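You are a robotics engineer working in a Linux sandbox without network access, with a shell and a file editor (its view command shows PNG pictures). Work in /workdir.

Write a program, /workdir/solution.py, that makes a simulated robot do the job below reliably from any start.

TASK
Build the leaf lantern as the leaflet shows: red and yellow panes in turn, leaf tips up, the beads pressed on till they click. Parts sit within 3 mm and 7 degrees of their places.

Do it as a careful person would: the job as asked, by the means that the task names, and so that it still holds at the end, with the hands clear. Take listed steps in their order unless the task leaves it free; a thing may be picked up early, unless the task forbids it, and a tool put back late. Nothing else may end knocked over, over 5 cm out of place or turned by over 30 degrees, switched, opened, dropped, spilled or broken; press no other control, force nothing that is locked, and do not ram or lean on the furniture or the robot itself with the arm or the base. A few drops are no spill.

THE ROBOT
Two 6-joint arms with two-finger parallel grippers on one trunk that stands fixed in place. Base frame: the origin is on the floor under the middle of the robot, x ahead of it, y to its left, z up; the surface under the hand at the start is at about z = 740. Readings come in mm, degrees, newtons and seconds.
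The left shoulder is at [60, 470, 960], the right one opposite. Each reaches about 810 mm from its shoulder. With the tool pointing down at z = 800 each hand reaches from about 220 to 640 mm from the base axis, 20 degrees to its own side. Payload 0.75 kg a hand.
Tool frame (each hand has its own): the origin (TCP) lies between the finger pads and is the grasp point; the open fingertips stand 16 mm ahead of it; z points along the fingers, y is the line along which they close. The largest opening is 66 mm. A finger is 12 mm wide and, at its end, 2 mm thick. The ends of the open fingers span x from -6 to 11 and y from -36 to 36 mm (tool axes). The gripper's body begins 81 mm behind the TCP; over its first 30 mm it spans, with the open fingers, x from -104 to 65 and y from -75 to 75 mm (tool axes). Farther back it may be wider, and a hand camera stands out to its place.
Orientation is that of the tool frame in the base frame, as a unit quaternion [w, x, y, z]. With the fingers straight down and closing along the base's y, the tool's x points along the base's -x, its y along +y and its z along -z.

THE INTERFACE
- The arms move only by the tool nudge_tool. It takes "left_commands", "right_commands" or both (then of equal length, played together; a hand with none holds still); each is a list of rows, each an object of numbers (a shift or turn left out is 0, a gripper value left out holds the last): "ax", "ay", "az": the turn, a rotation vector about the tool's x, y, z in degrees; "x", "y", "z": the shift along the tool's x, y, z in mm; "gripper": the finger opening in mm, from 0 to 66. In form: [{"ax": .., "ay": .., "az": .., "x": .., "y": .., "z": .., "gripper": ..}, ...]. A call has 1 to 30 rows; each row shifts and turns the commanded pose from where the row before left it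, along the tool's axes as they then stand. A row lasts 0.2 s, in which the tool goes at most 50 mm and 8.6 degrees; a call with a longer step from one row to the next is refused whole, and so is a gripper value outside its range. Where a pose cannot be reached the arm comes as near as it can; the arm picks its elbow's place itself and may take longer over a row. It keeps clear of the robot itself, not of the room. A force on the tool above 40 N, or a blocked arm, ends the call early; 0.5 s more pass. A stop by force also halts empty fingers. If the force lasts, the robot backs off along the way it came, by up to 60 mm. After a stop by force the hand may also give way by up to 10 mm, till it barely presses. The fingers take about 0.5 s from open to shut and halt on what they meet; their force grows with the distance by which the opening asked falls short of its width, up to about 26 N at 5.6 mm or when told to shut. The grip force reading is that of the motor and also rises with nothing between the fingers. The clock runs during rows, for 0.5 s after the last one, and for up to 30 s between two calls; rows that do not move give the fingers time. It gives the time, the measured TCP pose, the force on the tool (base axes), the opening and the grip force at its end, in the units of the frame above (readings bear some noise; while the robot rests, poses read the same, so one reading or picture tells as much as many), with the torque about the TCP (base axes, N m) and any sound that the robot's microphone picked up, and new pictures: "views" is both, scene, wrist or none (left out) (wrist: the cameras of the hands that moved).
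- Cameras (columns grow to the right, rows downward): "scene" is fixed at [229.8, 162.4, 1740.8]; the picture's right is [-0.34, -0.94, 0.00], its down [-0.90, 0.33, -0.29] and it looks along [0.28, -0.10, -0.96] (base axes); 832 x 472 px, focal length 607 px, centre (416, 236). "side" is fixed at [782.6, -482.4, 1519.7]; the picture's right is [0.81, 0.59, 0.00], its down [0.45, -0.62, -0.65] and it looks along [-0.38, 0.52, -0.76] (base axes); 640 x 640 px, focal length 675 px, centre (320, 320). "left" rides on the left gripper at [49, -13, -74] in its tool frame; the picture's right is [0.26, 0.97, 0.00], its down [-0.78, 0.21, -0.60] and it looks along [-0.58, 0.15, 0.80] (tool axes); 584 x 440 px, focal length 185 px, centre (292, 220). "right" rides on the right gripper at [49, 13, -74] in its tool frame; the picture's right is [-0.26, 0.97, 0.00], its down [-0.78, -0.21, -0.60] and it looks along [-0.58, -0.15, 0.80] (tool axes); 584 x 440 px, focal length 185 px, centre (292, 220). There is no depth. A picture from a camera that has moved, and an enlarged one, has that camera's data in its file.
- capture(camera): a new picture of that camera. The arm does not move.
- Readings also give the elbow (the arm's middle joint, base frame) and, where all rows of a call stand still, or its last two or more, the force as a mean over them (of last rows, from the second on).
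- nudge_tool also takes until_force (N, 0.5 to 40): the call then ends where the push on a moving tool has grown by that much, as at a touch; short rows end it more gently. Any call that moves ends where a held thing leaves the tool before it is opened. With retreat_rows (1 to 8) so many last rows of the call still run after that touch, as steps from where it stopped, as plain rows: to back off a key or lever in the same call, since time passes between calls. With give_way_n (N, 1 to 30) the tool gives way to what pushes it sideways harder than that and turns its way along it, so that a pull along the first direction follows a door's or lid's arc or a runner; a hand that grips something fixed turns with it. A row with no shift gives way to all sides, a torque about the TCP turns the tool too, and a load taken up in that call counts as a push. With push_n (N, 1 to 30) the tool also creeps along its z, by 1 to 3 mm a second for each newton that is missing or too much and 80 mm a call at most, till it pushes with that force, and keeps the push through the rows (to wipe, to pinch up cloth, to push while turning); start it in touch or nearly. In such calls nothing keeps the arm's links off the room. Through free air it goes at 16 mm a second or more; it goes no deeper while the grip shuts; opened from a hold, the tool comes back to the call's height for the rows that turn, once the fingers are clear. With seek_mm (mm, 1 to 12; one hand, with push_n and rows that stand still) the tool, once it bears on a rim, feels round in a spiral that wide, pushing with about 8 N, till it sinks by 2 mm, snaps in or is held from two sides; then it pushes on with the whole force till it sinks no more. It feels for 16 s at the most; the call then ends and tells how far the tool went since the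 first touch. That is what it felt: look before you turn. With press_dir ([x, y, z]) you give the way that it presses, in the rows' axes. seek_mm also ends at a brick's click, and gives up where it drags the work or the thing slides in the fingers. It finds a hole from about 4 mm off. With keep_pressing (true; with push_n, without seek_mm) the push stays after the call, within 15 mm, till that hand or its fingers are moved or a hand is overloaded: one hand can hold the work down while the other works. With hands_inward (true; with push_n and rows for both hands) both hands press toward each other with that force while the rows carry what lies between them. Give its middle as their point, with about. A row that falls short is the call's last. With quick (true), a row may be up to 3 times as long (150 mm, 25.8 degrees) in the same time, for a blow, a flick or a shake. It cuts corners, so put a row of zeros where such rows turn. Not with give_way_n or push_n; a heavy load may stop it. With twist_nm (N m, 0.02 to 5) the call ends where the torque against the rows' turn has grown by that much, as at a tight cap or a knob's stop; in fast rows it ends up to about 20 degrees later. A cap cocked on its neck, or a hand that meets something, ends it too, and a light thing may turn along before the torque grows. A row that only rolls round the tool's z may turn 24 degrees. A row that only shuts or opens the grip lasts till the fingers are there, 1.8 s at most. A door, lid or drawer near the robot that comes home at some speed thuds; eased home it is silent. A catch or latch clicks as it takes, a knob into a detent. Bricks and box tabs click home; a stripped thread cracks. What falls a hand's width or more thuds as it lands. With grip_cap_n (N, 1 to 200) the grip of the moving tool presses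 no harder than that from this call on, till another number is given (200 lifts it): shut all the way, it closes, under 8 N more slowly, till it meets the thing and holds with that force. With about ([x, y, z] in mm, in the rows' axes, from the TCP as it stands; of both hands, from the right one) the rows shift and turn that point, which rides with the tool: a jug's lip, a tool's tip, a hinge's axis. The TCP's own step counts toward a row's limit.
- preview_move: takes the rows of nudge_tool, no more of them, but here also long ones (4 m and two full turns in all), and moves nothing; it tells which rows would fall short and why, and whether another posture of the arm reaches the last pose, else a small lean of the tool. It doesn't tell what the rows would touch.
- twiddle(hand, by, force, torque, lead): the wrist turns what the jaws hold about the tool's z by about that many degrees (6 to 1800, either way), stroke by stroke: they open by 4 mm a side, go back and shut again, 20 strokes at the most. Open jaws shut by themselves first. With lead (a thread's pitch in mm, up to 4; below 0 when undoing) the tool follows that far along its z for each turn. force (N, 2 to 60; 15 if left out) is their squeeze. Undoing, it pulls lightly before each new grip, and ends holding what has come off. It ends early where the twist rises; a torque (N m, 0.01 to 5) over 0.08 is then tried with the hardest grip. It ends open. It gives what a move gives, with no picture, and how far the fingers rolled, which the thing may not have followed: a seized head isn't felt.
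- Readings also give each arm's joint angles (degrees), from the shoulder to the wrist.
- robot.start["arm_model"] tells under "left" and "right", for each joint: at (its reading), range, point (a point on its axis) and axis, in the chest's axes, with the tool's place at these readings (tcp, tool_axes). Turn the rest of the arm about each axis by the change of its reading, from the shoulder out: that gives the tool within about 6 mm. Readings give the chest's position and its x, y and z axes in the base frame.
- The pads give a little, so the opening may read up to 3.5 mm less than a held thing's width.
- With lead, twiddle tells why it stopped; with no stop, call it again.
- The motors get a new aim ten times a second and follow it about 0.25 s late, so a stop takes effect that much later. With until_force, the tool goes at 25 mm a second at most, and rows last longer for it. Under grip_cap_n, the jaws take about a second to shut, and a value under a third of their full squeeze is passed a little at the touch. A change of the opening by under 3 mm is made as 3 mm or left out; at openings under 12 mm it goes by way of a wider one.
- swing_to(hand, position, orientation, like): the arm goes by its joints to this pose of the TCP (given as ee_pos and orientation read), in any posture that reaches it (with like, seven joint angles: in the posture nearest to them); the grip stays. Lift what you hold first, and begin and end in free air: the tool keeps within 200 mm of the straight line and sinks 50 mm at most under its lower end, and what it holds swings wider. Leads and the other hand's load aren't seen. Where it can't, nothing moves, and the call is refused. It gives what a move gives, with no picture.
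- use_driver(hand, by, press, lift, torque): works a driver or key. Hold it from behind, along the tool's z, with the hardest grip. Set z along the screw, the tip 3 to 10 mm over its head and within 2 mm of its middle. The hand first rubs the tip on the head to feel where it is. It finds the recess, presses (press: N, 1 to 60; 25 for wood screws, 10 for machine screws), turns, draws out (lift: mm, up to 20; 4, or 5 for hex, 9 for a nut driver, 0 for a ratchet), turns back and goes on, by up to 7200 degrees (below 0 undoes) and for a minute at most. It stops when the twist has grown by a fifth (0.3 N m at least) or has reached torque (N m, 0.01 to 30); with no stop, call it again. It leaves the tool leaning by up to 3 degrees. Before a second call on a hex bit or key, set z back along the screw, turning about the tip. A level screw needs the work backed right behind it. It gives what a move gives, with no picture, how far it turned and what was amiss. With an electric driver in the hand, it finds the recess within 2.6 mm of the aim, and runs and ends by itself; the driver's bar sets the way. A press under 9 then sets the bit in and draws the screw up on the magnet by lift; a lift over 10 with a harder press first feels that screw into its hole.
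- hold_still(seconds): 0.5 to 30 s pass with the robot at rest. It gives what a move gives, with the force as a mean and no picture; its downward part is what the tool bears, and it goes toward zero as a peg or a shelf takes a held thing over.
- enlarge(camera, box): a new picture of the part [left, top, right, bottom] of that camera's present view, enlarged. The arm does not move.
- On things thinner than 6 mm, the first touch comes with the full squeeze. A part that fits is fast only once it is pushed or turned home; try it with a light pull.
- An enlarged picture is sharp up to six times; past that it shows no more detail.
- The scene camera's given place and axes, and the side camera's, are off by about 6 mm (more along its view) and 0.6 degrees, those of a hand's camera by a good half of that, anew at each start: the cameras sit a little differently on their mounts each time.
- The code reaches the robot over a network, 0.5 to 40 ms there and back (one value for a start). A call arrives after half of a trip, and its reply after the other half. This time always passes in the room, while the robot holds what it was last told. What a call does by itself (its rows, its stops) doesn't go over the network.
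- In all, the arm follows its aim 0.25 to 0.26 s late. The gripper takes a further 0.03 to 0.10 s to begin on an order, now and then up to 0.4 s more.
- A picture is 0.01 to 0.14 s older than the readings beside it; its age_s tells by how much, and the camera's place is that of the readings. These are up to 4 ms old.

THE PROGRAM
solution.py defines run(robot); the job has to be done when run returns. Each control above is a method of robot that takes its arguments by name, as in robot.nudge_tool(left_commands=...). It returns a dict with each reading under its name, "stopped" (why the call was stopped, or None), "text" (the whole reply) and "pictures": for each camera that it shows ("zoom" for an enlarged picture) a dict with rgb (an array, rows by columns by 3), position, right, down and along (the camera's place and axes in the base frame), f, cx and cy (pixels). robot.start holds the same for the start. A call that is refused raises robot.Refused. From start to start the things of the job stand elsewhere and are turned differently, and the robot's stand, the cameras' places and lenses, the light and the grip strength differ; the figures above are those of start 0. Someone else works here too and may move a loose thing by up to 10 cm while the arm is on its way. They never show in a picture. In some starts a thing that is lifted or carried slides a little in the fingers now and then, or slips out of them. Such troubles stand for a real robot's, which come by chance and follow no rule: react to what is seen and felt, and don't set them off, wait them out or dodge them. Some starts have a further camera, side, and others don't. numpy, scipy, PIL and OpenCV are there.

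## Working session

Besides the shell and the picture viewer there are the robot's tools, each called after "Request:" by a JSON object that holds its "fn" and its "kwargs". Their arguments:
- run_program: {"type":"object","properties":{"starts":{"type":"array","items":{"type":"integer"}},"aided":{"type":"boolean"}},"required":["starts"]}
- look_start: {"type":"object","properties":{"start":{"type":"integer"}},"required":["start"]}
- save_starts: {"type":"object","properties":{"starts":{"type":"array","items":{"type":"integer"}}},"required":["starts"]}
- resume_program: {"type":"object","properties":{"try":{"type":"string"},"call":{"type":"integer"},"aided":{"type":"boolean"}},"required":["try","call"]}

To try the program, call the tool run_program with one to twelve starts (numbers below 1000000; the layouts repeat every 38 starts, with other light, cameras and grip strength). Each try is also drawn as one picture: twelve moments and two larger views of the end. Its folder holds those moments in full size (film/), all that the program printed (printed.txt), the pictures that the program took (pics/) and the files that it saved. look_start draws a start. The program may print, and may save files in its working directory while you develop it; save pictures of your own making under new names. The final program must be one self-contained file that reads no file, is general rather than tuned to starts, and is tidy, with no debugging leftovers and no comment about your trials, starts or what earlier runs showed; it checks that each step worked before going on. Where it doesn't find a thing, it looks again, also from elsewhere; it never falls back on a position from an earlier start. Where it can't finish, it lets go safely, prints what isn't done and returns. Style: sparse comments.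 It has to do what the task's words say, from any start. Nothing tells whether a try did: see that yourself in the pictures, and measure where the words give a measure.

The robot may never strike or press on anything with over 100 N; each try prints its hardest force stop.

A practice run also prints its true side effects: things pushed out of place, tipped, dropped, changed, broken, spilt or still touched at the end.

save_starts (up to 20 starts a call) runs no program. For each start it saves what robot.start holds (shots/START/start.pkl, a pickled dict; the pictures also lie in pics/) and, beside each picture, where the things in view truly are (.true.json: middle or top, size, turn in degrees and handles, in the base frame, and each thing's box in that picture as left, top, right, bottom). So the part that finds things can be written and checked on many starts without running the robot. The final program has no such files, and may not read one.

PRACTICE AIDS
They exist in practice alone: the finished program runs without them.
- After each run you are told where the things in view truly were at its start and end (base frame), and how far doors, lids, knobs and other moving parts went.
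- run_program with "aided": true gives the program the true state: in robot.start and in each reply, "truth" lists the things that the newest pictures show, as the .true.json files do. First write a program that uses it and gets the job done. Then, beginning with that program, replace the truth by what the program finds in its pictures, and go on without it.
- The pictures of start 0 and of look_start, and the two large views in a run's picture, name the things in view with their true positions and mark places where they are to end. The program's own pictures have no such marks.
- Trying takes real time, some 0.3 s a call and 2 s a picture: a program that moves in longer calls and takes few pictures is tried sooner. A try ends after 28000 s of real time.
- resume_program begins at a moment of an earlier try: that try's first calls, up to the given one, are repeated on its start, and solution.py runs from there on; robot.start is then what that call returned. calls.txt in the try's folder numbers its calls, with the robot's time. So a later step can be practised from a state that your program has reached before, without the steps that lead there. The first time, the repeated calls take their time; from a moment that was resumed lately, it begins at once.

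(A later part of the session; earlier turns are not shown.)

Request:
{"fn": "run_program", "kwargs": {"starts": [30,31,32,33,34,35,36,37,3000,3001,3002,3003], "aided": false}}

```text
start 30: the program ran to its end; ended at 1305 s after 1073 calls; force stops 0; side effects: none; picture: runs/043_start30/film.png
truly, at the start (base frame, mm): lantern base middle [482.0, 140.0, 763.0], turned -90.0 degrees; electric tea light middle [328.0, 164.0, 768.0], turned -46.0 degrees; grooved post middle [492.0, 420.0, 809.0], turned -90.0 degrees; grooved post middle [492.0, 365.0, 809.0], turned -90.0 degrees; grooved post middle [492.0, 310.0, 809.0], turned -90.0 degrees; grooved post middle [572.0, 420.0, 809.0], turned -90.0 degrees; grooved post middle [572.0, 365.0, 809.0], turned -90.0 degrees; grooved post middle [572.0, 310.0, 809.0], turned -90.0 degrees; red leaf pane middle [463.0, -5.0, 793.0], turned -90.0 degrees; yellow leaf pane middle [568.0, -5.0, 793.0], turned -90.0 degrees; red leaf pane middle [463.0, -90.0, 793.0], turned -90.0 degrees; yellow leaf pane middle [568.0, -90.0, 793.0], turned -90.0 degrees; red leaf pane middle [463.0, -175.0, 793.0], turned -90.0 degrees; yellow leaf pane middle [568.0, -175.0, 793.0], turned -90.0 degrees; lantern roof middle [338.0, 371.0, 764.0], turned 24.0 degrees; wooden bead middle [434.0, -202.0, 757.0], turned -83.0 degrees
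truly, at the end (base frame, mm): lantern base middle [482.0, 140.0, 763.0], turned -90.0 degrees; electric tea light middle [482.0, 140.0, 791.0], turned -32.0 degrees; grooved post middle [536.0, 171.0, 824.0], turned -90.0 degrees; grooved post middle [428.0, 109.0, 824.0], turned -150.0 degrees; grooved post middle [482.0, 78.0, 824.0], turned -90.0 degrees; grooved post middle [536.0, 109.0, 824.0], turned -150.0 degrees; grooved post middle [482.0, 202.0, 824.0], turned -150.0 degrees; grooved post middle [428.0, 171.0, 824.0], turned -89.0 degrees; red leaf pane middle [536.0, 140.0, 822.0], turned -90.0 degrees; yellow leaf pane middle [428.0, 140.0, 822.0], turned -90.0 degrees; red leaf pane middle [455.0, 187.0, 822.0], turned -149.0 degrees; yellow leaf pane middle [509.0, 187.0, 822.0], turned -30.0 degrees; red leaf pane middle [455.0, 93.0, 822.0], turned -30.0 degrees; yellow leaf pane middle [509.0, 93.0, 822.0], turned -150.0 degrees; lantern roof middle [482.0, 140.0, 884.0], turned 30.0 degrees; wooden bead middle [536.0, 171.0, 882.0], turned -43.0 degrees
The lantern is built.

start 31: the program ran to its end; ended at 1265 s after 1003 calls; force stops 0; side effects: none; picture: runs/043_start31/film.png
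truly, at the start (base frame, mm): lantern base middle [482.0, -10.0, 763.0], turned -90.0 degrees; electric tea light middle [321.0, -77.0, 768.0], turned -104.0 degrees; grooved post middle [492.0, 270.0, 809.0], turned -90.0 degrees; grooved post middle [492.0, 215.0, 809.0], turned -90.0 degrees; grooved post middle [492.0, 160.0, 809.0], turned -90.0 degrees; grooved post middle [572.0, 270.0, 809.0], turned -90.0 degrees; grooved post middle [572.0, 215.0, 809.0], turned -90.0 degrees; grooved post middle [572.0, 160.0, 809.0], turned -90.0 degrees; red leaf pane middle [463.0, -155.0, 793.0], turned -90.0 degrees; yellow leaf pane middle [568.0, -155.0, 793.0], turned -90.0 degrees; red leaf pane middle [463.0, -240.0, 793.0], turned -90.0 degrees; yellow leaf pane middle [568.0, -240.0, 793.0], turned -90.0 degrees; red leaf pane middle [463.0, -325.0, 793.0], turned -90.0 degrees; yellow leaf pane middle [568.0, -325.0, 793.0], turned -90.0 degrees; lantern roof middle [342.0, 189.0, 764.0], turned -162.0 degrees; wooden bead middle [510.0, -303.0, 757.0], turned -69.0 degrees
truly, at the end (base frame, mm): lantern base middle [481.0, -9.0, 763.0], turned -89.0 degrees; electric tea light middle [481.0, -9.0, 791.0], turned -178.0 degrees; grooved post middle [481.0, 53.0, 824.0], turned -149.0 degrees; grooved post middle [428.0, -41.0, 824.0], turned -149.0 degrees; grooved post middle [535.0, -39.0, 824.0], turned 91.0 degrees; grooved post middle [535.0, 23.0, 824.0], turned -89.0 degrees; grooved post middle [482.0, -71.0, 824.0], turned -89.0 degrees; grooved post middle [427.0, 21.0, 824.0], turned -89.0 degrees; red leaf pane middle [455.0, -56.0, 822.0], turned 151.0 degrees; yellow leaf pane middle [507.0, 38.0, 822.0], turned -29.0 degrees; red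 leaf pane middle [454.0, 37.0, 822.0], turned -149.0 degrees; yellow leaf pane middle [509.0, -56.0, 822.0], turned -149.0 degrees; red leaf pane middle [535.0, -8.0, 822.0], turned -89.0 degrees; yellow leaf pane middle [428.0, -10.0, 822.0], turned -89.0 degrees; lantern roof middle [481.0, -9.0, 883.0], turned -29.0 degrees; wooden bead middle [535.0, 23.0, 882.0], turned 171.0 degrees
The lantern is built.

start 32: the program ran to its end; ended at 1260 s after 1022 calls; force stops 0; side effects: none; picture: runs/043_start32/film.png
truly, at the start (base frame, mm): lantern base middle [432.0, 90.0, 763.0], turned -90.0 degrees; electric tea light middle [300.0, 17.0, 768.0], turned -16.0 degrees; grooved post middle [442.0, 370.0, 809.0], turned -90.0 degrees; grooved post middle [442.0, 315.0, 809.0], turned -90.0 degrees; grooved post middle [442.0, 260.0, 809.0], turned -90.0 degrees; grooved post middle [522.0, 370.0, 809.0], turned -90.0 degrees; grooved post middle [522.0, 315.0, 809.0], turned -90.0 degrees; grooved post middle [522.0, 260.0, 809.0], turned -90.0 degrees; red leaf pane middle [413.0, -55.0, 793.0], turned -90.0 degrees; yellow leaf pane middle [518.0, -55.0, 793.0], turned -90.0 degrees; red leaf pane middle [413.0, -140.0, 793.0], turned -90.0 degrees; yellow leaf pane middle [518.0, -140.0, 793.0], turned -90.0 degrees; red leaf pane middle [413.0, -225.0, 793.0], turned -90.0 degrees; yellow leaf pane middle [518.0, -225.0, 793.0], turned -90.0 degrees; lantern roof middle [304.0, 306.0, 764.0], turned 172.0 degrees; wooden bead middle [295.0, -116.0, 757.0], turned -168.0 degrees
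truly, at the end (base frame, mm): lantern base middle [432.0, 90.0, 763.0], turned -90.0 degrees; electric tea light middle [432.0, 90.0, 791.0], turned -1.0 degrees; grooved post middle [486.0, 121.0, 824.0], turned -90.0 degrees; grooved post middle [378.0, 59.0, 824.0], turned -150.0 degrees; grooved post middle [378.0, 121.0, 824.0], turned -90.0 degrees; grooved post middle [486.0, 60.0, 824.0], turned -149.0 degrees; grooved post middle [432.0, 152.0, 824.0], turned -150.0 degrees; grooved post middle [432.0, 28.0, 824.0], turned -90.0 degrees; red leaf pane middle [459.0, 137.0, 822.0], turned -30.0 degrees; yellow leaf pane middle [405.0, 137.0, 822.0], turned -149.0 degrees; red leaf pane middle [378.0, 89.0, 822.0], turned -90.0 degrees; yellow leaf pane middle [405.0, 44.0, 822.0], turned -30.0 degrees; red leaf pane middle [459.0, 44.0, 822.0], turned 30.0 degrees; yellow leaf pane middle [486.0, 90.0, 822.0], turned -90.0 degrees; lantern roof middle [432.0, 90.0, 884.0], turned 151.0 degrees; wooden bead middle [432.0, 28.0, 882.0], turned -151.0 degrees
The lantern is built.

start 33: the program ran to its end; ended at 1258 s after 1018 calls; force stops 0; side effects: none; picture: runs/043_start33/film.png
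truly, at the start (base frame, mm): lantern base middle [482.0, 40.0, 763.0], turned -90.0 degrees; electric tea light middle [325.0, 133.0, 768.0], turned -174.0 degrees; grooved post middle [492.0, 320.0, 809.0], turned -90.0 degrees; grooved post middle [492.0, 265.0, 809.0], turned -90.0 degrees; grooved post middle [492.0, 210.0, 809.0], turned -90.0 degrees; grooved post middle [572.0, 320.0, 809.0], turned -90.0 degrees; grooved post middle [572.0, 265.0, 809.0], turned -90.0 degrees; grooved post middle [572.0, 210.0, 809.0], turned -90.0 degrees; red leaf pane middle [463.0, -105.0, 793.0], turned -90.0 degrees; yellow leaf pane middle [568.0, -105.0, 793.0], turned -90.0 degrees; red leaf pane middle [463.0, -190.0, 793.0], turned -90.0 degrees; yellow leaf pane middle [568.0, -190.0, 793.0], turned -90.0 degrees; red leaf pane middle [463.0, -275.0, 793.0], turned -90.0 degrees; yellow leaf pane middle [568.0, -275.0, 793.0], turned -90.0 degrees; lantern roof middle [377.0, 260.0, 764.0], turned -90.0 degrees; wooden bead middle [379.0, -228.0, 757.0], turned 81.0 degrees
truly, at the end (base frame, mm): lantern base middle [482.0, 40.0, 763.0], turned -90.0 degrees; electric tea light middle [482.0, 40.0, 791.0], turned -98.0 degrees; grooved post middle [536.0, 9.0, 824.0], turned -31.0 degrees; grooved post middle [482.0, 102.0, 824.0], turned -150.0 degrees; grooved post middle [536.0, 71.0, 824.0], turned -90.0 degrees; grooved post middle [483.0, -22.0, 824.0], turned -90.0 degrees; grooved post middle [429.0, 9.0, 824.0], turned -149.0 degrees; grooved post middle [429.0, 71.0, 824.0], turned -90.0 degrees; red leaf pane middle [509.0, 87.0, 822.0], turned -30.0 degrees; yellow leaf pane middle [456.0, 86.0, 822.0], turned -150.0 degrees; red leaf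 pane middle [429.0, 40.0, 822.0], turned -90.0 degrees; yellow leaf pane middle [455.0, -7.0, 822.0], turned -30.0 degrees; red leaf pane middle [510.0, -7.0, 822.0], turned -150.0 degrees; yellow leaf pane middle [536.0, 40.0, 822.0], turned -90.0 degrees; lantern roof middle [482.0, 40.0, 884.0], turned -30.0 degrees; wooden bead middle [536.0, 71.0, 882.0], turned -71.0 degrees
The lantern is built.

start 34: the program ran to its end; ended at 1321 s after 1071 calls; force stops 0; side effects: none; picture: runs/043_start34/film.png
truly, at the start (base frame, mm): lantern base middle [482.0, 40.0, 763.0], turned -90.0 degrees; electric tea light middle [314.0, -59.0, 768.0], turned -139.0 degrees; grooved post middle [492.0, 320.0, 809.0], turned -90.0 degrees; grooved post middle [492.0, 265.0, 809.0], turned -90.0 degrees; grooved post middle [492.0, 210.0, 809.0], turned -90.0 degrees; grooved post middle [572.0, 320.0, 809.0], turned -90.0 degrees; grooved post middle [572.0, 265.0, 809.0], turned -90.0 degrees; grooved post middle [572.0, 210.0, 809.0], turned -90.0 degrees; red leaf pane middle [463.0, -105.0, 793.0], turned -90.0 degrees; yellow leaf pane middle [568.0, -105.0, 793.0], turned -90.0 degrees; red leaf pane middle [463.0, -190.0, 793.0], turned -90.0 degrees; yellow leaf pane middle [568.0, -190.0, 793.0], turned -90.0 degrees; red leaf pane middle [463.0, -275.0, 793.0], turned -90.0 degrees; yellow leaf pane middle [568.0, -275.0, 793.0], turned -90.0 degrees; lantern roof middle [328.0, 295.0, 764.0], turned 155.0 degrees; wooden bead middle [517.0, -225.0, 757.0], turned -144.0 degrees
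truly, at the end (base frame, mm): lantern base middle [481.0, 40.0, 763.0], turned -90.0 degrees; electric tea light middle [481.0, 40.0, 791.0], turned -123.0 degrees; grooved post middle [481.0, 103.0, 824.0], turned -150.0 degrees; grooved post middle [427.0, 71.0, 824.0], turned -89.0 degrees; grooved post middle [428.0, 9.0, 824.0], turned -150.0 degrees; grooved post middle [535.0, 10.0, 824.0], turned -30.0 degrees; grooved post middle [482.0, -22.0, 824.0], turned -90.0 degrees; grooved post middle [535.0, 72.0, 824.0], turned -90.0 degrees; red leaf pane middle [508.0, 87.0, 822.0], turned -30.0 degrees; yellow leaf pane middle [455.0, 87.0, 822.0], turned -150.0 degrees; red leaf pane middle [427.0, 40.0, 822.0], turned -89.0 degrees; yellow leaf pane middle [455.0, -6.0, 822.0], turned -30.0 degrees; red leaf pane middle [508.0, -6.0, 822.0], turned -150.0 degrees; yellow leaf pane middle [535.0, 41.0, 822.0], turned -90.0 degrees; lantern roof middle [481.0, 40.0, 883.0], turned 31.0 degrees; wooden bead middle [482.0, -22.0, 882.0], turned -122.0 degrees
The lantern is built.

start 35: the program ran to its end; ended at 1167 s after 948 calls; force stops 0; side effects: none; picture: runs/043_start35/film.png
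truly, at the start (base frame, mm): lantern base middle [482.0, 190.0, 763.0], turned -90.0 degrees; electric tea light middle [334.0, 255.0, 768.0], turned -180.0 degrees; grooved post middle [492.0, 470.0, 809.0], turned -90.0 degrees; grooved post middle [492.0, 415.0, 809.0], turned -90.0 degrees; grooved post middle [492.0, 360.0, 809.0], turned -90.0 degrees; grooved post middle [572.0, 470.0, 809.0], turned -90.0 degrees; grooved post middle [572.0, 415.0, 809.0], turned -90.0 degrees; grooved post middle [572.0, 360.0, 809.0], turned -90.0 degrees; red leaf pane middle [463.0, 45.0, 793.0], turned -90.0 degrees; yellow leaf pane middle [568.0, 45.0, 793.0], turned -90.0 degrees; red leaf pane middle [463.0, -40.0, 793.0], turned -90.0 degrees; yellow leaf pane middle [568.0, -40.0, 793.0], turned -90.0 degrees; red leaf pane middle [463.0, -125.0, 793.0], turned -90.0 degrees; yellow leaf pane middle [568.0, -125.0, 793.0], turned -90.0 degrees; lantern roof middle [339.0, 435.0, 764.0], turned 135.0 degrees; wooden bead middle [381.0, -128.0, 757.0], turned 86.0 degrees
truly, at the end (base frame, mm): lantern base middle [482.0, 190.0, 763.0], turned -90.0 degrees; electric tea light middle [483.0, 190.0, 791.0], turned -165.0 degrees; grooved post middle [536.0, 221.0, 824.0], turned -90.0 degrees; grooved post middle [428.0, 221.0, 824.0], turned -90.0 degrees; grooved post middle [429.0, 159.0, 824.0], turned -150.0 degrees; grooved post middle [536.0, 159.0, 824.0], turned -150.0 degrees; grooved post middle [482.0, 252.0, 824.0], turned -150.0 degrees; grooved post middle [482.0, 128.0, 824.0], turned -90.0 degrees; red leaf pane middle [508.0, 237.0, 822.0], turned -30.0 degrees; yellow leaf pane middle [536.0, 190.0, 822.0], turned -90.0 degrees; red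 leaf pane middle [509.0, 144.0, 822.0], turned 30.0 degrees; yellow leaf pane middle [456.0, 143.0, 822.0], turned -30.0 degrees; red leaf pane middle [429.0, 190.0, 822.0], turned -90.0 degrees; yellow leaf pane middle [455.0, 236.0, 822.0], turned 30.0 degrees; lantern roof middle [482.0, 190.0, 883.0], turned 90.0 degrees; wooden bead middle [429.0, 159.0, 882.0], turned 65.0 degrees
The lantern is built.

start 36: the program ran to its end; ended at 1340 s after 1010 calls; force stops 0; side effects: none; picture: runs/043_start36/film.png
truly, at the start (base frame, mm): lantern base middle [432.0, 140.0, 763.0], turned -90.0 degrees; electric tea light middle [287.0, 185.0, 768.0], turned 65.0 degrees; grooved post middle [442.0, 420.0, 809.0], turned -90.0 degrees; grooved post middle [442.0, 365.0, 809.0], turned -90.0 degrees; grooved post middle [442.0, 310.0, 809.0], turned -90.0 degrees; grooved post middle [522.0, 420.0, 809.0], turned -90.0 degrees; grooved post middle [522.0, 365.0, 809.0], turned -90.0 degrees; grooved post middle [522.0, 310.0, 809.0], turned -90.0 degrees; red leaf pane middle [413.0, -5.0, 793.0], turned -90.0 degrees; yellow leaf pane middle [518.0, -5.0, 793.0], turned -90.0 degrees; red leaf pane middle [413.0, -90.0, 793.0], turned -90.0 degrees; yellow leaf pane middle [518.0, -90.0, 793.0], turned -90.0 degrees; red leaf pane middle [413.0, -175.0, 793.0], turned -90.0 degrees; yellow leaf pane middle [518.0, -175.0, 793.0], turned -90.0 degrees; lantern roof middle [327.0, 360.0, 764.0], turned -90.0 degrees; wooden bead middle [359.0, -179.0, 757.0], turned -26.0 degrees
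truly, at the end (base frame, mm): lantern base middle [432.0, 140.0, 763.0], turned -90.0 degrees; electric tea light middle [432.0, 140.0, 791.0], turned 65.0 degrees; grooved post middle [486.0, 171.0, 824.0], turned -89.0 degrees; grooved post middle [379.0, 109.0, 824.0], turned -149.0 degrees; grooved post middle [378.0, 171.0, 824.0], turned -90.0 degrees; grooved post middle [486.0, 109.0, 824.0], turned -150.0 degrees; grooved post middle [432.0, 202.0, 824.0], turned -150.0 degrees; grooved post middle [432.0, 78.0, 824.0], turned -90.0 degrees; red leaf pane middle [486.0, 140.0, 822.0], turned -90.0 degrees; yellow leaf pane middle [458.0, 187.0, 822.0], turned -30.0 degrees; red leaf pane middle [405.0, 186.0, 822.0], turned 30.0 degrees; yellow leaf pane middle [378.0, 139.0, 822.0], turned -90.0 degrees; red leaf pane middle [406.0, 93.0, 822.0], turned 149.0 degrees; yellow leaf pane middle [459.0, 93.0, 822.0], turned -150.0 degrees; lantern roof middle [432.0, 140.0, 883.0], turned -90.0 degrees; wooden bead middle [378.0, 171.0, 882.0], turned -76.0 degrees
The lantern is built.

start 37: the program ran to its end; ended at 654 s after 574 calls; force stops 0; side effects: none; picture: runs/043_start37/film.png
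truly, at the start (base frame, mm): lantern base middle [482.0, 140.0, 763.0], turned -90.0 degrees; electric tea light middle [323.0, 112.0, 768.0], turned -64.0 degrees; grooved post middle [492.0, 420.0, 809.0], turned -90.0 degrees; grooved post middle [492.0, 365.0, 809.0], turned -90.0 degrees; grooved post middle [492.0, 310.0, 809.0], turned -90.0 degrees; grooved post middle [572.0, 420.0, 809.0], turned -90.0 degrees; grooved post middle [572.0, 365.0, 809.0], turned -90.0 degrees; grooved post middle [572.0, 310.0, 809.0], turned -90.0 degrees; red leaf pane middle [463.0, -5.0, 793.0], turned -90.0 degrees; yellow leaf pane middle [568.0, -5.0, 793.0], turned -90.0 degrees; red leaf pane middle [463.0, -90.0, 793.0], turned -90.0 degrees; yellow leaf pane middle [568.0, -90.0, 793.0], turned -90.0 degrees; red leaf pane middle [463.0, -175.0, 793.0], turned -90.0 degrees; yellow leaf pane middle [568.0, -175.0, 793.0], turned -90.0 degrees; lantern roof middle [339.0, 343.0, 764.0], turned 176.0 degrees; wooden bead middle [382.0, -133.0, 757.0], turned 140.0 degrees
truly, at the end (base frame, mm): lantern base middle [483.0, 138.0, 763.0], turned -90.0 degrees; electric tea light middle [482.0, 138.0, 791.0], turned -49.0 degrees; grooved post middle [536.0, 170.0, 824.0], turned -90.0 degrees; grooved post middle [482.0, 200.0, 824.0], turned -149.0 degrees; grooved post middle [429.0, 107.0, 824.0], turned -150.0 degrees; grooved post middle [536.0, 108.0, 824.0], turned -149.0 degrees; grooved post middle [483.0, 77.0, 824.0], turned -90.0 degrees; grooved post middle [429.0, 169.0, 824.0], turned -89.0 degrees; red leaf pane middle [536.0, 138.0, 822.0], turned -89.0 degrees; yellow leaf pane middle [568.0, -5.0, 793.0], turned -90.0 degrees; red leaf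 pane middle [456.0, 185.0, 822.0], turned 29.0 degrees; yellow leaf pane middle [429.0, 138.0, 822.0], turned -90.0 degrees; red leaf pane middle [456.0, 92.0, 822.0], turned -30.0 degrees; yellow leaf pane middle [510.0, 92.0, 822.0], turned -150.0 degrees; lantern roof middle [339.0, 343.0, 764.0], turned 175.0 degrees; wooden bead middle [382.0, -133.0, 757.0], turned 140.0 degrees
Stopped: the hands have no way to fit a pane. Not fitted: 1 x pane, 1 x roof, 6 x bead.

start 3000: the program ran to its end; ended at 1179 s after 932 calls; force stops 0; side effects: none; picture: runs/043_start3000/film.png
truly, at the start (base frame, mm): lantern base middle [432.0, 140.0, 763.0], turned -90.0 degrees; electric tea light middle [287.0, 185.0, 768.0], turned 65.0 degrees; grooved post middle [442.0, 420.0, 809.0], turned -90.0 degrees; grooved post middle [442.0, 365.0, 809.0], turned -90.0 degrees; grooved post middle [442.0, 310.0, 809.0], turned -90.0 degrees; grooved post middle [522.0, 420.0, 809.0], turned -90.0 degrees; grooved post middle [522.0, 365.0, 809.0], turned -90.0 degrees; grooved post middle [522.0, 310.0, 809.0], turned -90.0 degrees; red leaf pane middle [413.0, -5.0, 793.0], turned -90.0 degrees; yellow leaf pane middle [518.0, -5.0, 793.0], turned -90.0 degrees; red leaf pane middle [413.0, -90.0, 793.0], turned -90.0 degrees; yellow leaf pane middle [518.0, -90.0, 793.0], turned -90.0 degrees; red leaf pane middle [413.0, -175.0, 793.0], turned -90.0 degrees; yellow leaf pane middle [518.0, -175.0, 793.0], turned -90.0 degrees; lantern roof middle [327.0, 360.0, 764.0], turned -90.0 degrees; wooden bead middle [359.0, -179.0, 757.0], turned -26.0 degrees
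truly, at the end (base frame, mm): lantern base middle [431.0, 140.0, 763.0], turned -90.0 degrees; electric tea light middle [432.0, 140.0, 791.0], turned 65.0 degrees; grooved post middle [485.0, 171.0, 824.0], turned -90.0 degrees; grooved post middle [378.0, 109.0, 824.0], turned -150.0 degrees; grooved post middle [378.0, 171.0, 824.0], turned -90.0 degrees; grooved post middle [485.0, 109.0, 824.0], turned -149.0 degrees; grooved post middle [432.0, 202.0, 824.0], turned -150.0 degrees; grooved post middle [431.0, 78.0, 824.0], turned -90.0 degrees; red leaf pane middle [405.0, 187.0, 822.0], turned 30.0 degrees; yellow leaf pane middle [458.0, 187.0, 822.0], turned -30.0 degrees; red leaf pane middle [485.0, 140.0, 822.0], turned -90.0 degrees; yellow leaf pane middle [377.0, 140.0, 822.0], turned -90.0 degrees; red leaf pane middle [404.0, 94.0, 822.0], turned 150.0 degrees; yellow leaf pane middle [458.0, 93.0, 822.0], turned -150.0 degrees; lantern roof middle [432.0, 140.0, 883.0], turned -90.0 degrees; wooden bead middle [431.0, 78.0, 882.0], turned 150.0 degrees
The lantern is built.

start 3001: the program ran to its end; ended at 663 s after 555 calls; force stops 0; side effects: none; picture: runs/043_start3001/film.png
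truly, at the start (base frame, mm): lantern base middle [482.0, 140.0, 763.0], turned -90.0 degrees; electric tea light middle [323.0, 112.0, 768.0], turned -64.0 degrees; grooved post middle [492.0, 420.0, 809.0], turned -90.0 degrees; grooved post middle [492.0, 365.0, 809.0], turned -90.0 degrees; grooved post middle [492.0, 310.0, 809.0], turned -90.0 degrees; grooved post middle [572.0, 420.0, 809.0], turned -90.0 degrees; grooved post middle [572.0, 365.0, 809.0], turned -90.0 degrees; grooved post middle [572.0, 310.0, 809.0], turned -90.0 degrees; red leaf pane middle [463.0, -5.0, 793.0], turned -90.0 degrees; yellow leaf pane middle [568.0, -5.0, 793.0], turned -90.0 degrees; red leaf pane middle [463.0, -90.0, 793.0], turned -90.0 degrees; yellow leaf pane middle [568.0, -90.0, 793.0], turned -90.0 degrees; red leaf pane middle [463.0, -175.0, 793.0], turned -90.0 degrees; yellow leaf pane middle [568.0, -175.0, 793.0], turned -90.0 degrees; lantern roof middle [339.0, 343.0, 764.0], turned 176.0 degrees; wooden bead middle [382.0, -133.0, 757.0], turned 140.0 degrees
truly, at the end (base frame, mm): lantern base middle [483.0, 140.0, 763.0], turned -91.0 degrees; electric tea light middle [484.0, 140.0, 791.0], turned -50.0 degrees; grooved post middle [537.0, 170.0, 824.0], turned -91.0 degrees; grooved post middle [484.0, 202.0, 824.0], turned -150.0 degrees; grooved post middle [429.0, 109.0, 824.0], turned -151.0 degrees; grooved post middle [537.0, 108.0, 824.0], turned -151.0 degrees; grooved post middle [482.0, 78.0, 824.0], turned -90.0 degrees; grooved post middle [430.0, 171.0, 824.0], turned -90.0 degrees; red leaf pane middle [537.0, 140.0, 822.0], turned -91.0 degrees; yellow leaf pane middle [568.0, -5.0, 793.0], turned -90.0 degrees; red leaf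 pane middle [456.0, 186.0, 822.0], turned 30.0 degrees; yellow leaf pane middle [430.0, 140.0, 822.0], turned -91.0 degrees; red leaf pane middle [456.0, 93.0, 822.0], turned -30.0 degrees; yellow leaf pane middle [509.0, 93.0, 822.0], turned -150.0 degrees; lantern roof middle [339.0, 343.0, 764.0], turned 175.0 degrees; wooden bead middle [382.0, -133.0, 757.0], turned 140.0 degrees
Stopped: the hands have no way to fit a pane. Not fitted: 1 x pane, 1 x roof, 6 x bead.

start 3002: the program ran to its end; ended at 1405 s after 1165 calls; force stops 0; side effects: none; picture: runs/043_start3002/film.png
truly, at the start (base frame, mm): lantern base middle [532.0, 90.0, 763.0], turned -90.0 degrees; electric tea light middle [388.0, 157.0, 768.0], turned -38.0 degrees; grooved post middle [542.0, 370.0, 809.0], turned -90.0 degrees; grooved post middle [542.0, 315.0, 809.0], turned -90.0 degrees; grooved post middle [542.0, 260.0, 809.0], turned -90.0 degrees; grooved post middle [622.0, 370.0, 809.0], turned -90.0 degrees; grooved post middle [622.0, 315.0, 809.0], turned -90.0 degrees; grooved post middle [622.0, 260.0, 809.0], turned -90.0 degrees; red leaf pane middle [513.0, -55.0, 793.0], turned -90.0 degrees; yellow leaf pane middle [618.0, -55.0, 793.0], turned -90.0 degrees; red leaf pane middle [513.0, -140.0, 793.0], turned -90.0 degrees; yellow leaf pane middle [618.0, -140.0, 793.0], turned -90.0 degrees; red leaf pane middle [513.0, -225.0, 793.0], turned -90.0 degrees; yellow leaf pane middle [618.0, -225.0, 793.0], turned -90.0 degrees; lantern roof middle [394.0, 308.0, 764.0], turned 81.0 degrees; wooden bead middle [578.0, -216.0, 757.0], turned 69.0 degrees
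truly, at the end (base frame, mm): lantern base middle [531.0, 91.0, 763.0], turned -90.0 degrees; electric tea light middle [530.0, 91.0, 791.0], turned 23.0 degrees; grooved post middle [585.0, 60.0, 824.0], turned -30.0 degrees; grooved post middle [531.0, 153.0, 824.0], turned -150.0 degrees; grooved post middle [584.0, 122.0, 824.0], turned -90.0 degrees; grooved post middle [531.0, 29.0, 824.0], turned -90.0 degrees; grooved post middle [477.0, 59.0, 824.0], turned -150.0 degrees; grooved post middle [477.0, 121.0, 824.0], turned -90.0 degrees; red leaf pane middle [558.0, 137.0, 822.0], turned -30.0 degrees; yellow leaf pane middle [504.0, 44.0, 822.0], turned -30.0 degrees; red leaf pane middle [477.0, 91.0, 822.0], turned -89.0 degrees; yellow leaf pane middle [504.0, 137.0, 822.0], turned -150.0 degrees; red leaf pane middle [558.0, 45.0, 822.0], turned -150.0 degrees; yellow leaf pane middle [585.0, 91.0, 822.0], turned -90.0 degrees; lantern roof middle [531.0, 91.0, 883.0], turned 150.0 degrees; wooden bead middle [477.0, 59.0, 882.0], turned 48.0 degrees
The lantern is built.

start 3003: the program ran to its end; ended at 1284 s after 1032 calls; force stops 0; side effects: none; picture: runs/043_start3003/film.png
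truly, at the start (base frame, mm): lantern base middle [482.0, 90.0, 763.0], turned -90.0 degrees; electric tea light middle [317.0, 52.0, 768.0], turned -166.0 degrees; grooved post middle [492.0, 370.0, 809.0], turned -90.0 degrees; grooved post middle [492.0, 315.0, 809.0], turned -90.0 degrees; grooved post middle [492.0, 260.0, 809.0], turned -90.0 degrees; grooved post middle [572.0, 370.0, 809.0], turned -90.0 degrees; grooved post middle [572.0, 315.0, 809.0], turned -90.0 degrees; grooved post middle [572.0, 260.0, 809.0], turned -90.0 degrees; red leaf pane middle [463.0, -55.0, 793.0], turned -90.0 degrees; yellow leaf pane middle [568.0, -55.0, 793.0], turned -90.0 degrees; red leaf pane middle [463.0, -140.0, 793.0], turned -90.0 degrees; yellow leaf pane middle [568.0, -140.0, 793.0], turned -90.0 degrees; red leaf pane middle [463.0, -225.0, 793.0], turned -90.0 degrees; yellow leaf pane middle [568.0, -225.0, 793.0], turned -90.0 degrees; lantern roof middle [377.0, 310.0, 764.0], turned -90.0 degrees; wooden bead middle [329.0, -224.0, 757.0], turned 134.0 degrees
truly, at the end (base frame, mm): lantern base middle [482.0, 91.0, 763.0], turned -89.0 degrees; electric tea light middle [481.0, 91.0, 791.0], turned -150.0 degrees; grooved post middle [480.0, 153.0, 824.0], turned -149.0 degrees; grooved post middle [428.0, 59.0, 824.0], turned -149.0 degrees; grooved post middle [427.0, 121.0, 824.0], turned -89.0 degrees; grooved post middle [536.0, 60.0, 824.0], turned -149.0 degrees; grooved post middle [535.0, 123.0, 824.0], turned -89.0 degrees; grooved post middle [482.0, 29.0, 824.0], turned -89.0 degrees; red leaf pane middle [507.0, 138.0, 822.0], turned -29.0 degrees; yellow leaf pane middle [453.0, 137.0, 822.0], turned -149.0 degrees; red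 leaf pane middle [509.0, 44.0, 822.0], turned -149.0 degrees; yellow leaf pane middle [456.0, 44.0, 822.0], turned -29.0 degrees; red leaf pane middle [428.0, 89.0, 822.0], turned 91.0 degrees; yellow leaf pane middle [535.0, 91.0, 822.0], turned -89.0 degrees; lantern roof middle [481.0, 90.0, 883.0], turned -89.0 degrees; wooden bead middle [427.0, 121.0, 882.0], turned -45.0 degrees
The lantern is built.
```

```bash
cd /workdir && cat src/g_plan.py
```

```text
# ---------------------------------------------------------------- planning

# A grasp's pose is the tool's in the thing's frame; slant is how far from level the fingers may close, as a sine;
# deeper is how much farther they go unless the ground stops them; slack is how much less room than usual will do.
Grasp = collections.namedtuple("Grasp", "name pose width opening cost slant deeper slack", defaults=[0, 0])
# entry and clear: how high over its place a part meets its seat and is clear of it; drops: the cost of letting it
# slide home so far; lift: how far it is drawn from its holder; hands: whether it can go from hand to hand.
Handling = collections.namedtuple("Handling", "grasps turns entry clear drops lift hands")
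Step = collections.namedtuple("Step", "verb arm grasp T")
STAND_OFF, ROOMY, TRANSFER = 45.0, 16.0, 5.0


def grasps(points, yaws, tilts, width, opening, pad, cost=0.0, slant=0.2):
    return [Grasp((p, yaw, tilt, pad), pointing(p, yaw, tilt) @ shift(-pad[0], 0, -pad[1]), width, opening,
                  cost + 0.2 * i + abs(tilt) / 90, slant)
            for i, p in enumerate(points) for yaw in yaws for tilt in tilts]


def pinches(levels, yaws, tilts, width, opening, depth, cost, deeper=0.0):
    """Grasps on a lying thing in which the lowest corner of the fingertips goes just so far past its middle."""
    return [grasp._replace(deeper=deeper) for tilt in tilts for side in (1, -1) for grasp in grasps(
        [(0, 0, z) for z in levels], yaws, [side * tilt], width, opening,
        (2, 16 - (depth - 5 * abs(math.cos(tilt * RAD))) / math.sin(tilt * RAD)), cost, 0.8)]


def turns(count):
    return np.array([turn(EZ, 360 * k / count) for k in range(count)])


PIN_FREE = PIN_TOP - POST_TOP - ROOF_THICK
TILTS = (0, 15, 30, 42, 52, 62)
HANDLING = {
    LIGHT: Handling(grasps([(0, 0, 13)], [0], TILTS[:5], 38, 54, (3, 12)),
                    turns(24), RECESS, RECESS + 5, {0: 0}, 15, False),
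    POST: Handling(grasps([(0, 0, 85), (0, 0, 60), (0, 0, 32)], [30, 90], TILTS + (-25, 90, -90), 16, 32, (1.5, 5)),
                   turns(3), TENON, TENON + 5, {0: 0}, 20, True),
    PANE: Handling(grasps([(0, 0, 76), (0, 13, 78), (0, -14, 74), (0, -16, 40), (0, -16, 20)], [90],
                          TILTS + (-25, 72, 90), 3, 18, (2, 8))
                   + grasps([(0, 0, 77), (0, 0, 45), (0, 0, 22)], [0], TILTS + (90, -90), PANE_WIDE, 66, (2, 10), 1.0),
                   turns(2), POST_TOP - TENON, PIN_TOP - TENON + 5, {d: d / 20 for d in range(0, 49, 8)}, 20, True),
    ROOF: Handling(grasps([(0, 0, 26.5)], [0, 15, 30, 45], TILTS[:5], 26, 46, (2, 7)),
                   turns(6), PIN_TOP - POST_TOP, PIN_TOP - POST_TOP + 6, {0: 0}, 15, False),
    BEAD: Handling(grasps([(0, 0, BEAD_HIGH / 2)], [0], range(-165, 181, 15), 15.6, 29, (2.5, 12.5)),
                   turns(24), PIN_FREE, PIN_FREE + 5, {0: 0, 2: 2, 4: 2.2}, 15, False),
}
ENDWISE = shift(z=BEAD_HIGH / 2) @ turn(EX, 90)
# More grasps for things that have fallen over: with the very tips, on posts also across their corners, and on
# beads from end to end.
GLEANING = {
    BEAD: pinches((BEAD_HIGH / 2,), [0], (50, 70, 90, 110, 130), 15.6, 21, 2, 12)
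    + [grasp._replace(pose=ENDWISE @ grasp.pose, deeper=deeper) for pad, deeper in ((13, 0), (18.3, 4))
       for grasp in grasps([(0, 0, 0)], [0], [0], BEAD_HIGH, 22, (2, pad), 99, 0.8)],
    POST: pinches((57, 85, 30), [0, 60], (45, 60, 90, 115, 135), 17.5, 27, 5.5, 5)
    + pinches((57, 85, 30), [30, 90], (45, 60, 90, 115, 135), 16, 22, 2.5, 4),
    PANE: pinches((36, 52, 20, 68, 8, 80), [0], (50, 70, 90, 110, 130), PANE_WIDE, 62, 0.4, 8, 3)
    + grasps([(0, -19, z) for z in (20, 44, 68)], [90], (30, 60, 90, 120, 150), 3, 12, (2, 11), 1, 0.9),
}
# A bead is pressed with the tips of the shut fingers, or else gripped.
PRESSING = [poke for tilt in TILTS[:4]
            for poke in grasps([(0, 0, BEAD_HIGH)], [0], [tilt], 0, 0, (6 if tilt else 2, 16))]
PRESSING += grasps([(0, 0, BEAD_HIGH / 2 + 1.5)], [0], TILTS[:5], 15.6, 29, (2.5, 12.5), 1.0)


def strain(q):
    """How ill a posture suits fine work."""
    q = np.degrees(q)
    stretched = 2.5 * soft(q[2], 55, 15) ** 2 + 6 * soft(q[2], 27, 19)
    return stretched + 1.5 * soft(q[4], 45, 12) ** 2 + abs(q[3]) / 150 + abs(q[5]) / 300


def awkward(tool):
    """A cost for slanted fingers, more so with the camera on their upper side."""
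    return 1.2 * abs(tool[2, 0]) ** 2 + 2.5 * max(tool[2, 0], 0) + 8 * abs(tool[2, 1])


def wrist_within(arm, tools, reach=597):
    wrists = tools[..., :3, :3] @ arm.chain.wrist_in_tool + tools[..., :3, 3]
    return np.linalg.norm(wrists - apply(arm.cal.stand(), arm.chain.shoulder), axis=-1) < reach


def postures(arm, grasp, kind, T, rise):
    """The thing's like-looking poses at T that the arm reaches with this grasp, also that much higher; best first."""
    poses, found, margins = T @ HANDLING[kind].turns, [], (17 - 3 * grasp.slack, 13 - 2 * grasp.slack)
    tools = poses @ grasp.pose
    fine = (tools[:, 2, 2] < -0.4 + grasp.slack / 10) & (np.abs(tools[:, 2, 1]) < grasp.slant)
    fine &= wrist_within(arm, raised(tools, rise), 602 + 2 * grasp.slack)
    for pose, tool in zip(poses[fine], tools[fine]):
        low, high = arm.reachable(tool, *margins), arm.reachable(raised(tool, rise), *margins)
        if low is not None and high is not None and arm.reachable(tool @ shift(z=-STAND_OFF), 8, 6) is not None:
            found.append((max(strain(low), strain(high)) + awkward(tool), pose))
    return sorted(found, key=lambda f: f[0])


def tightness(arm, grasp, tool, rise, obstacles):
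    """A cost for little room round the hand as it opens, backs off or rises; None if there is none."""
    least = 6.0
    for opening, T in ([(grasp.opening, tool @ shift(z=-d)) for d in (0, 15, 30, STAND_OFF)]
                       + [(grasp.width, raised(tool, z)) for z in (0, 12, rise)]):
        least = obstacles.room(arm.hand.cloud(opening), T, least)
        if least < 1 - 0.7 * grasp.slack:
            return None
    return (6 - least) / 4


def taking(arm, grasp, kind, T, obstacles, lift):
    """The best way to take up or set down a thing at T with this grasp: its cost and the thing's pose."""
    best = None
    for cost, pose in postures(arm, grasp, kind, T, lift):
        if best is None or cost + 0.4 < best[0]:
            tight = tightness(arm, grasp, pose @ grasp.pose, lift, obstacles)
            if tight is not None and (best is None or cost + tight < best[0]):
                best = cost + tight, pose
    return best


def seating(arm, grasp, kind, pose, obstacles, limit=99.0):
    """The cost, if under the limit, of fitting a part in this very pose, and how far it is to slide home."""
    best, handling = None, HANDLING[kind]
    for drop, cost in handling.drops.items():
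        if cost + 0.4 < limit:
            tight = tightness(arm, grasp, raised(pose @ grasp.pose, drop), handling.clear - drop, obstacles)
            if tight is not None and cost + tight < limit:
                limit = cost + tight
                best = limit, drop
    return best


def fitting(arm, grasp, kind, T, obstacles):
    """The best way to fit a part at T with this grasp: its cost and the part's pose."""
    best = None
    for cost, pose in postures(arm, grasp, kind, T, HANDLING[kind].clear):
        if kind is BEAD and (best is None or cost < best[0]):
            eye = (pose @ grasp.pose @ arm.cal.lens())[:3, 3]
            cost += 3 * hidden(eye, apply(pose, ring(12, 6)), obstacles.placed, 2).mean()
        seat = seating(arm, grasp, kind, pose, obstacles, (best[0] if best else 99) - cost)
        if seat:
            best = cost + seat[0], pose
    return best and (best[0] + grasp.cost, best[1])


def handing(giver, held, taker, grasp, kind):
    """The best meeting of two hands on a thing: its cost, the giver's pose, and the thing's as the taker sees it."""
    best, sign = None, 1 if giver.side == "left" else -1
    hand = Obstacles(giver.hand.solids(np.eye(4), held.opening))
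    for twist in HANDLING[kind].turns:
        across = inv(held.pose) @ twist @ grasp.pose
        room = hand.room(taker.hand.cloud(grasp.opening), across, 24)
        if room < 12 or hand.room(taker.hand.cloud(grasp.opening), across @ shift(z=-25), 24) < 12:
            continue
        tools = np.array([pointing((x, sign * 10, 250), -sign * yaw, tilt)
                          for x in (330, 400) for yaw in (20, 50, 80) for tilt in (0, 25, 50)])
        for tool in tools[wrist_within(giver, tools, 585) & wrist_within(taker, tools @ across, 585)]:
            qs = [giver.reachable(tool)] + [taker.reachable(tool @ across @ shift(z=-back)) for back in (0, STAND_OFF)]
            if all(q is not None for q in qs) and (tool @ across)[2, 2] < -0.2:
                cost = (strain(qs[0]) + strain(qs[1])) / 2 + (24 - room) / 6
                if best is None or cost < best[0]:
                    best = cost, tool, tool @ inv(held.pose) @ twist
    return best


def clearings(bench, thing, rim, pitch):
    """Spots all over the mat, and how far each is from the other things."""
    xs, ys = (np.arange(a + rim, b - rim, pitch) for a, b in zip(bench.low, bench.high))
    spots = np.array([(x, y, 6) for x in xs for y in ys])
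    return spots, np.min([solid.distance(apply(inv(T), spots)) for solid, T in bench.solids(thing)], 0)


def rests(bench, arms, thing):
    """Poses in which a thing can be set down on a free part of the mat, to be taken anew."""
    spots, free = clearings(bench, thing, 30 + thing.kind.radius, 10.0)
    free -= thing.kind.radius
    far = [np.linalg.norm(spots - apply(arm.cal.stand(), arm.chain.shoulder), axis=1) for arm in arms]
    for distance in (np.maximum(*far), *far):
        for spot in spots[free > 15][np.argsort((np.maximum(distance, 430) - 2 * np.minimum(free, 65))[free > 15])[:1]]:
            yield shift(*spot[:2])
            if thing.kind is BEAD:
                yield from (upright((*spot[:2], 7.8), yaw) @ ON_SIDE @ shift(z=-BEAD_HIGH / 2) for yaw in ALL_ROUND)


def route(bench, arms, things, goal, failures, slack):
    """The cheapest steps that bring one of the things to the goal, by way of the other hand or the mat if need be.

    things gives for each the cost of choosing it; steps that were in vain before cost more.
    """
    kind = next(iter(things)).kind
    handling = HANDLING[kind]
    holder = next((arm for arm in arms if arm.thing in things), None)
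    options = handling.grasps + GLEANING.get(kind, []) * (not holder and any(t.stray for t in things))
    holds = [(arm, i) for arm in arms for i in range(len(options))]
    options = [grasp._replace(slack=slack) for grasp in options] + ([holder.held(slack + 1)] if holder else [])
    around = functools.cache(bench.obstacles)
    seated = bench.obstacles(*[t for t in things if t.sunk or holder])
    spots = functools.cache(lambda thing: list(rests(bench, arms, thing)))
    fits = functools.cache(lambda arm, i: fitting(arm, options[i], kind, goal, seated))
    least = min([fits(arm, i)[0] for arm, i in holds if i < len(handling.grasps) and fits(arm, i)], default=None)
    if least is None:
        return None
    queue, count, done = [], itertools.count(), set()

    def rest_of(state):
        hold = state[1:] if isinstance(state[1], Arm) else None
        return 0 if state[1] == "goal" else least if not hold else min((fits(*hold) or [99])[0], least + TRANSFER)

    def push(cost, state, steps, work=None):
        if state not in done:
            heapq.heappush(queue, (cost + rest_of(state), next(count), cost, state, steps, work))

    @functools.cache
    def on_bench(verb, thing, spot, arm, i):
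        T, sunk = (thing.T, thing.sunk) if spot is None else (spots(thing)[spot], 0)
        found = taking(arm, options[i], kind, T, around(thing), handling.lift + sunk)
        return found and (found[0], [Step(verb, arm, options[i], found[1])])

    def hand_over(arm, i, j):
        found = handing(arm, options[i], arm.other, options[j], kind)
        return found and (found[0], [Step("offer", arm, options[i], found[1]),
                                     Step("take", arm.other, options[j], found[2])])

    def fit_in(arm, i):
        return fits(arm, i) and (fits(arm, i)[0], [Step("fit", arm, options[i], fits(arm, i)[1])])

    for thing in [holder.thing] if holder else things:
        push(0 if holder else things[thing], (thing, holder, len(options) - 1) if holder else (thing, None), [])
    while queue:
        _, _, cost, state, steps, work = heapq.heappop(queue)
        if state in done or cost > 4 * TRANSFER + 30 + things[state[0]]:
            continue
        if work:
            found = work()
            if found:
                shunned = sum(2 * failures[step.verb, step.arm, step.grasp.name] ** 2 for step in found[1])
                push(cost + found[0] + shunned, state, steps + found[1])
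            continue
        done.add(state)
        thing, where = state[:2]
        if where == "goal":
            return thing, steps, cost
        if not isinstance(where, Arm):
            for arm, i in holds:
                if thing.stray or i < len(handling.grasps):
                    delicate = 3 * (i >= len(handling.grasps)) + options[i].deeper
                    push(cost + delicate, (thing, arm, i), steps,
                         functools.partial(on_bench, "take", thing, where, arm, i))
            continue
        arm, i = state[1:]
        push(cost, (thing, "goal"), steps, functools.partial(fit_in, arm, i))
        if handling.hands:
            for j in range(len(handling.grasps)):
                push(cost + TRANSFER, (thing, arm.other, j), steps, functools.partial(hand_over, arm, i, j))
        else:
            for spot in range(len(spots(thing))):
                push(cost + TRANSFER, (thing, spot), steps, functools.partial(on_bench, "rest", thing, spot, arm, i))


def best_route(*problem):
    """A route with the usual room, or with less where that saves much."""
    best = None
    for slack in (0, 1, 2):
        if best is None or len(best[1]) > 4:
            found = route(*problem, slack)
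            if found and (best is None or found[2] + 4 * slack < best[2]):
                best = found[0], found[1], found[2] + 4 * slack
    return best
```

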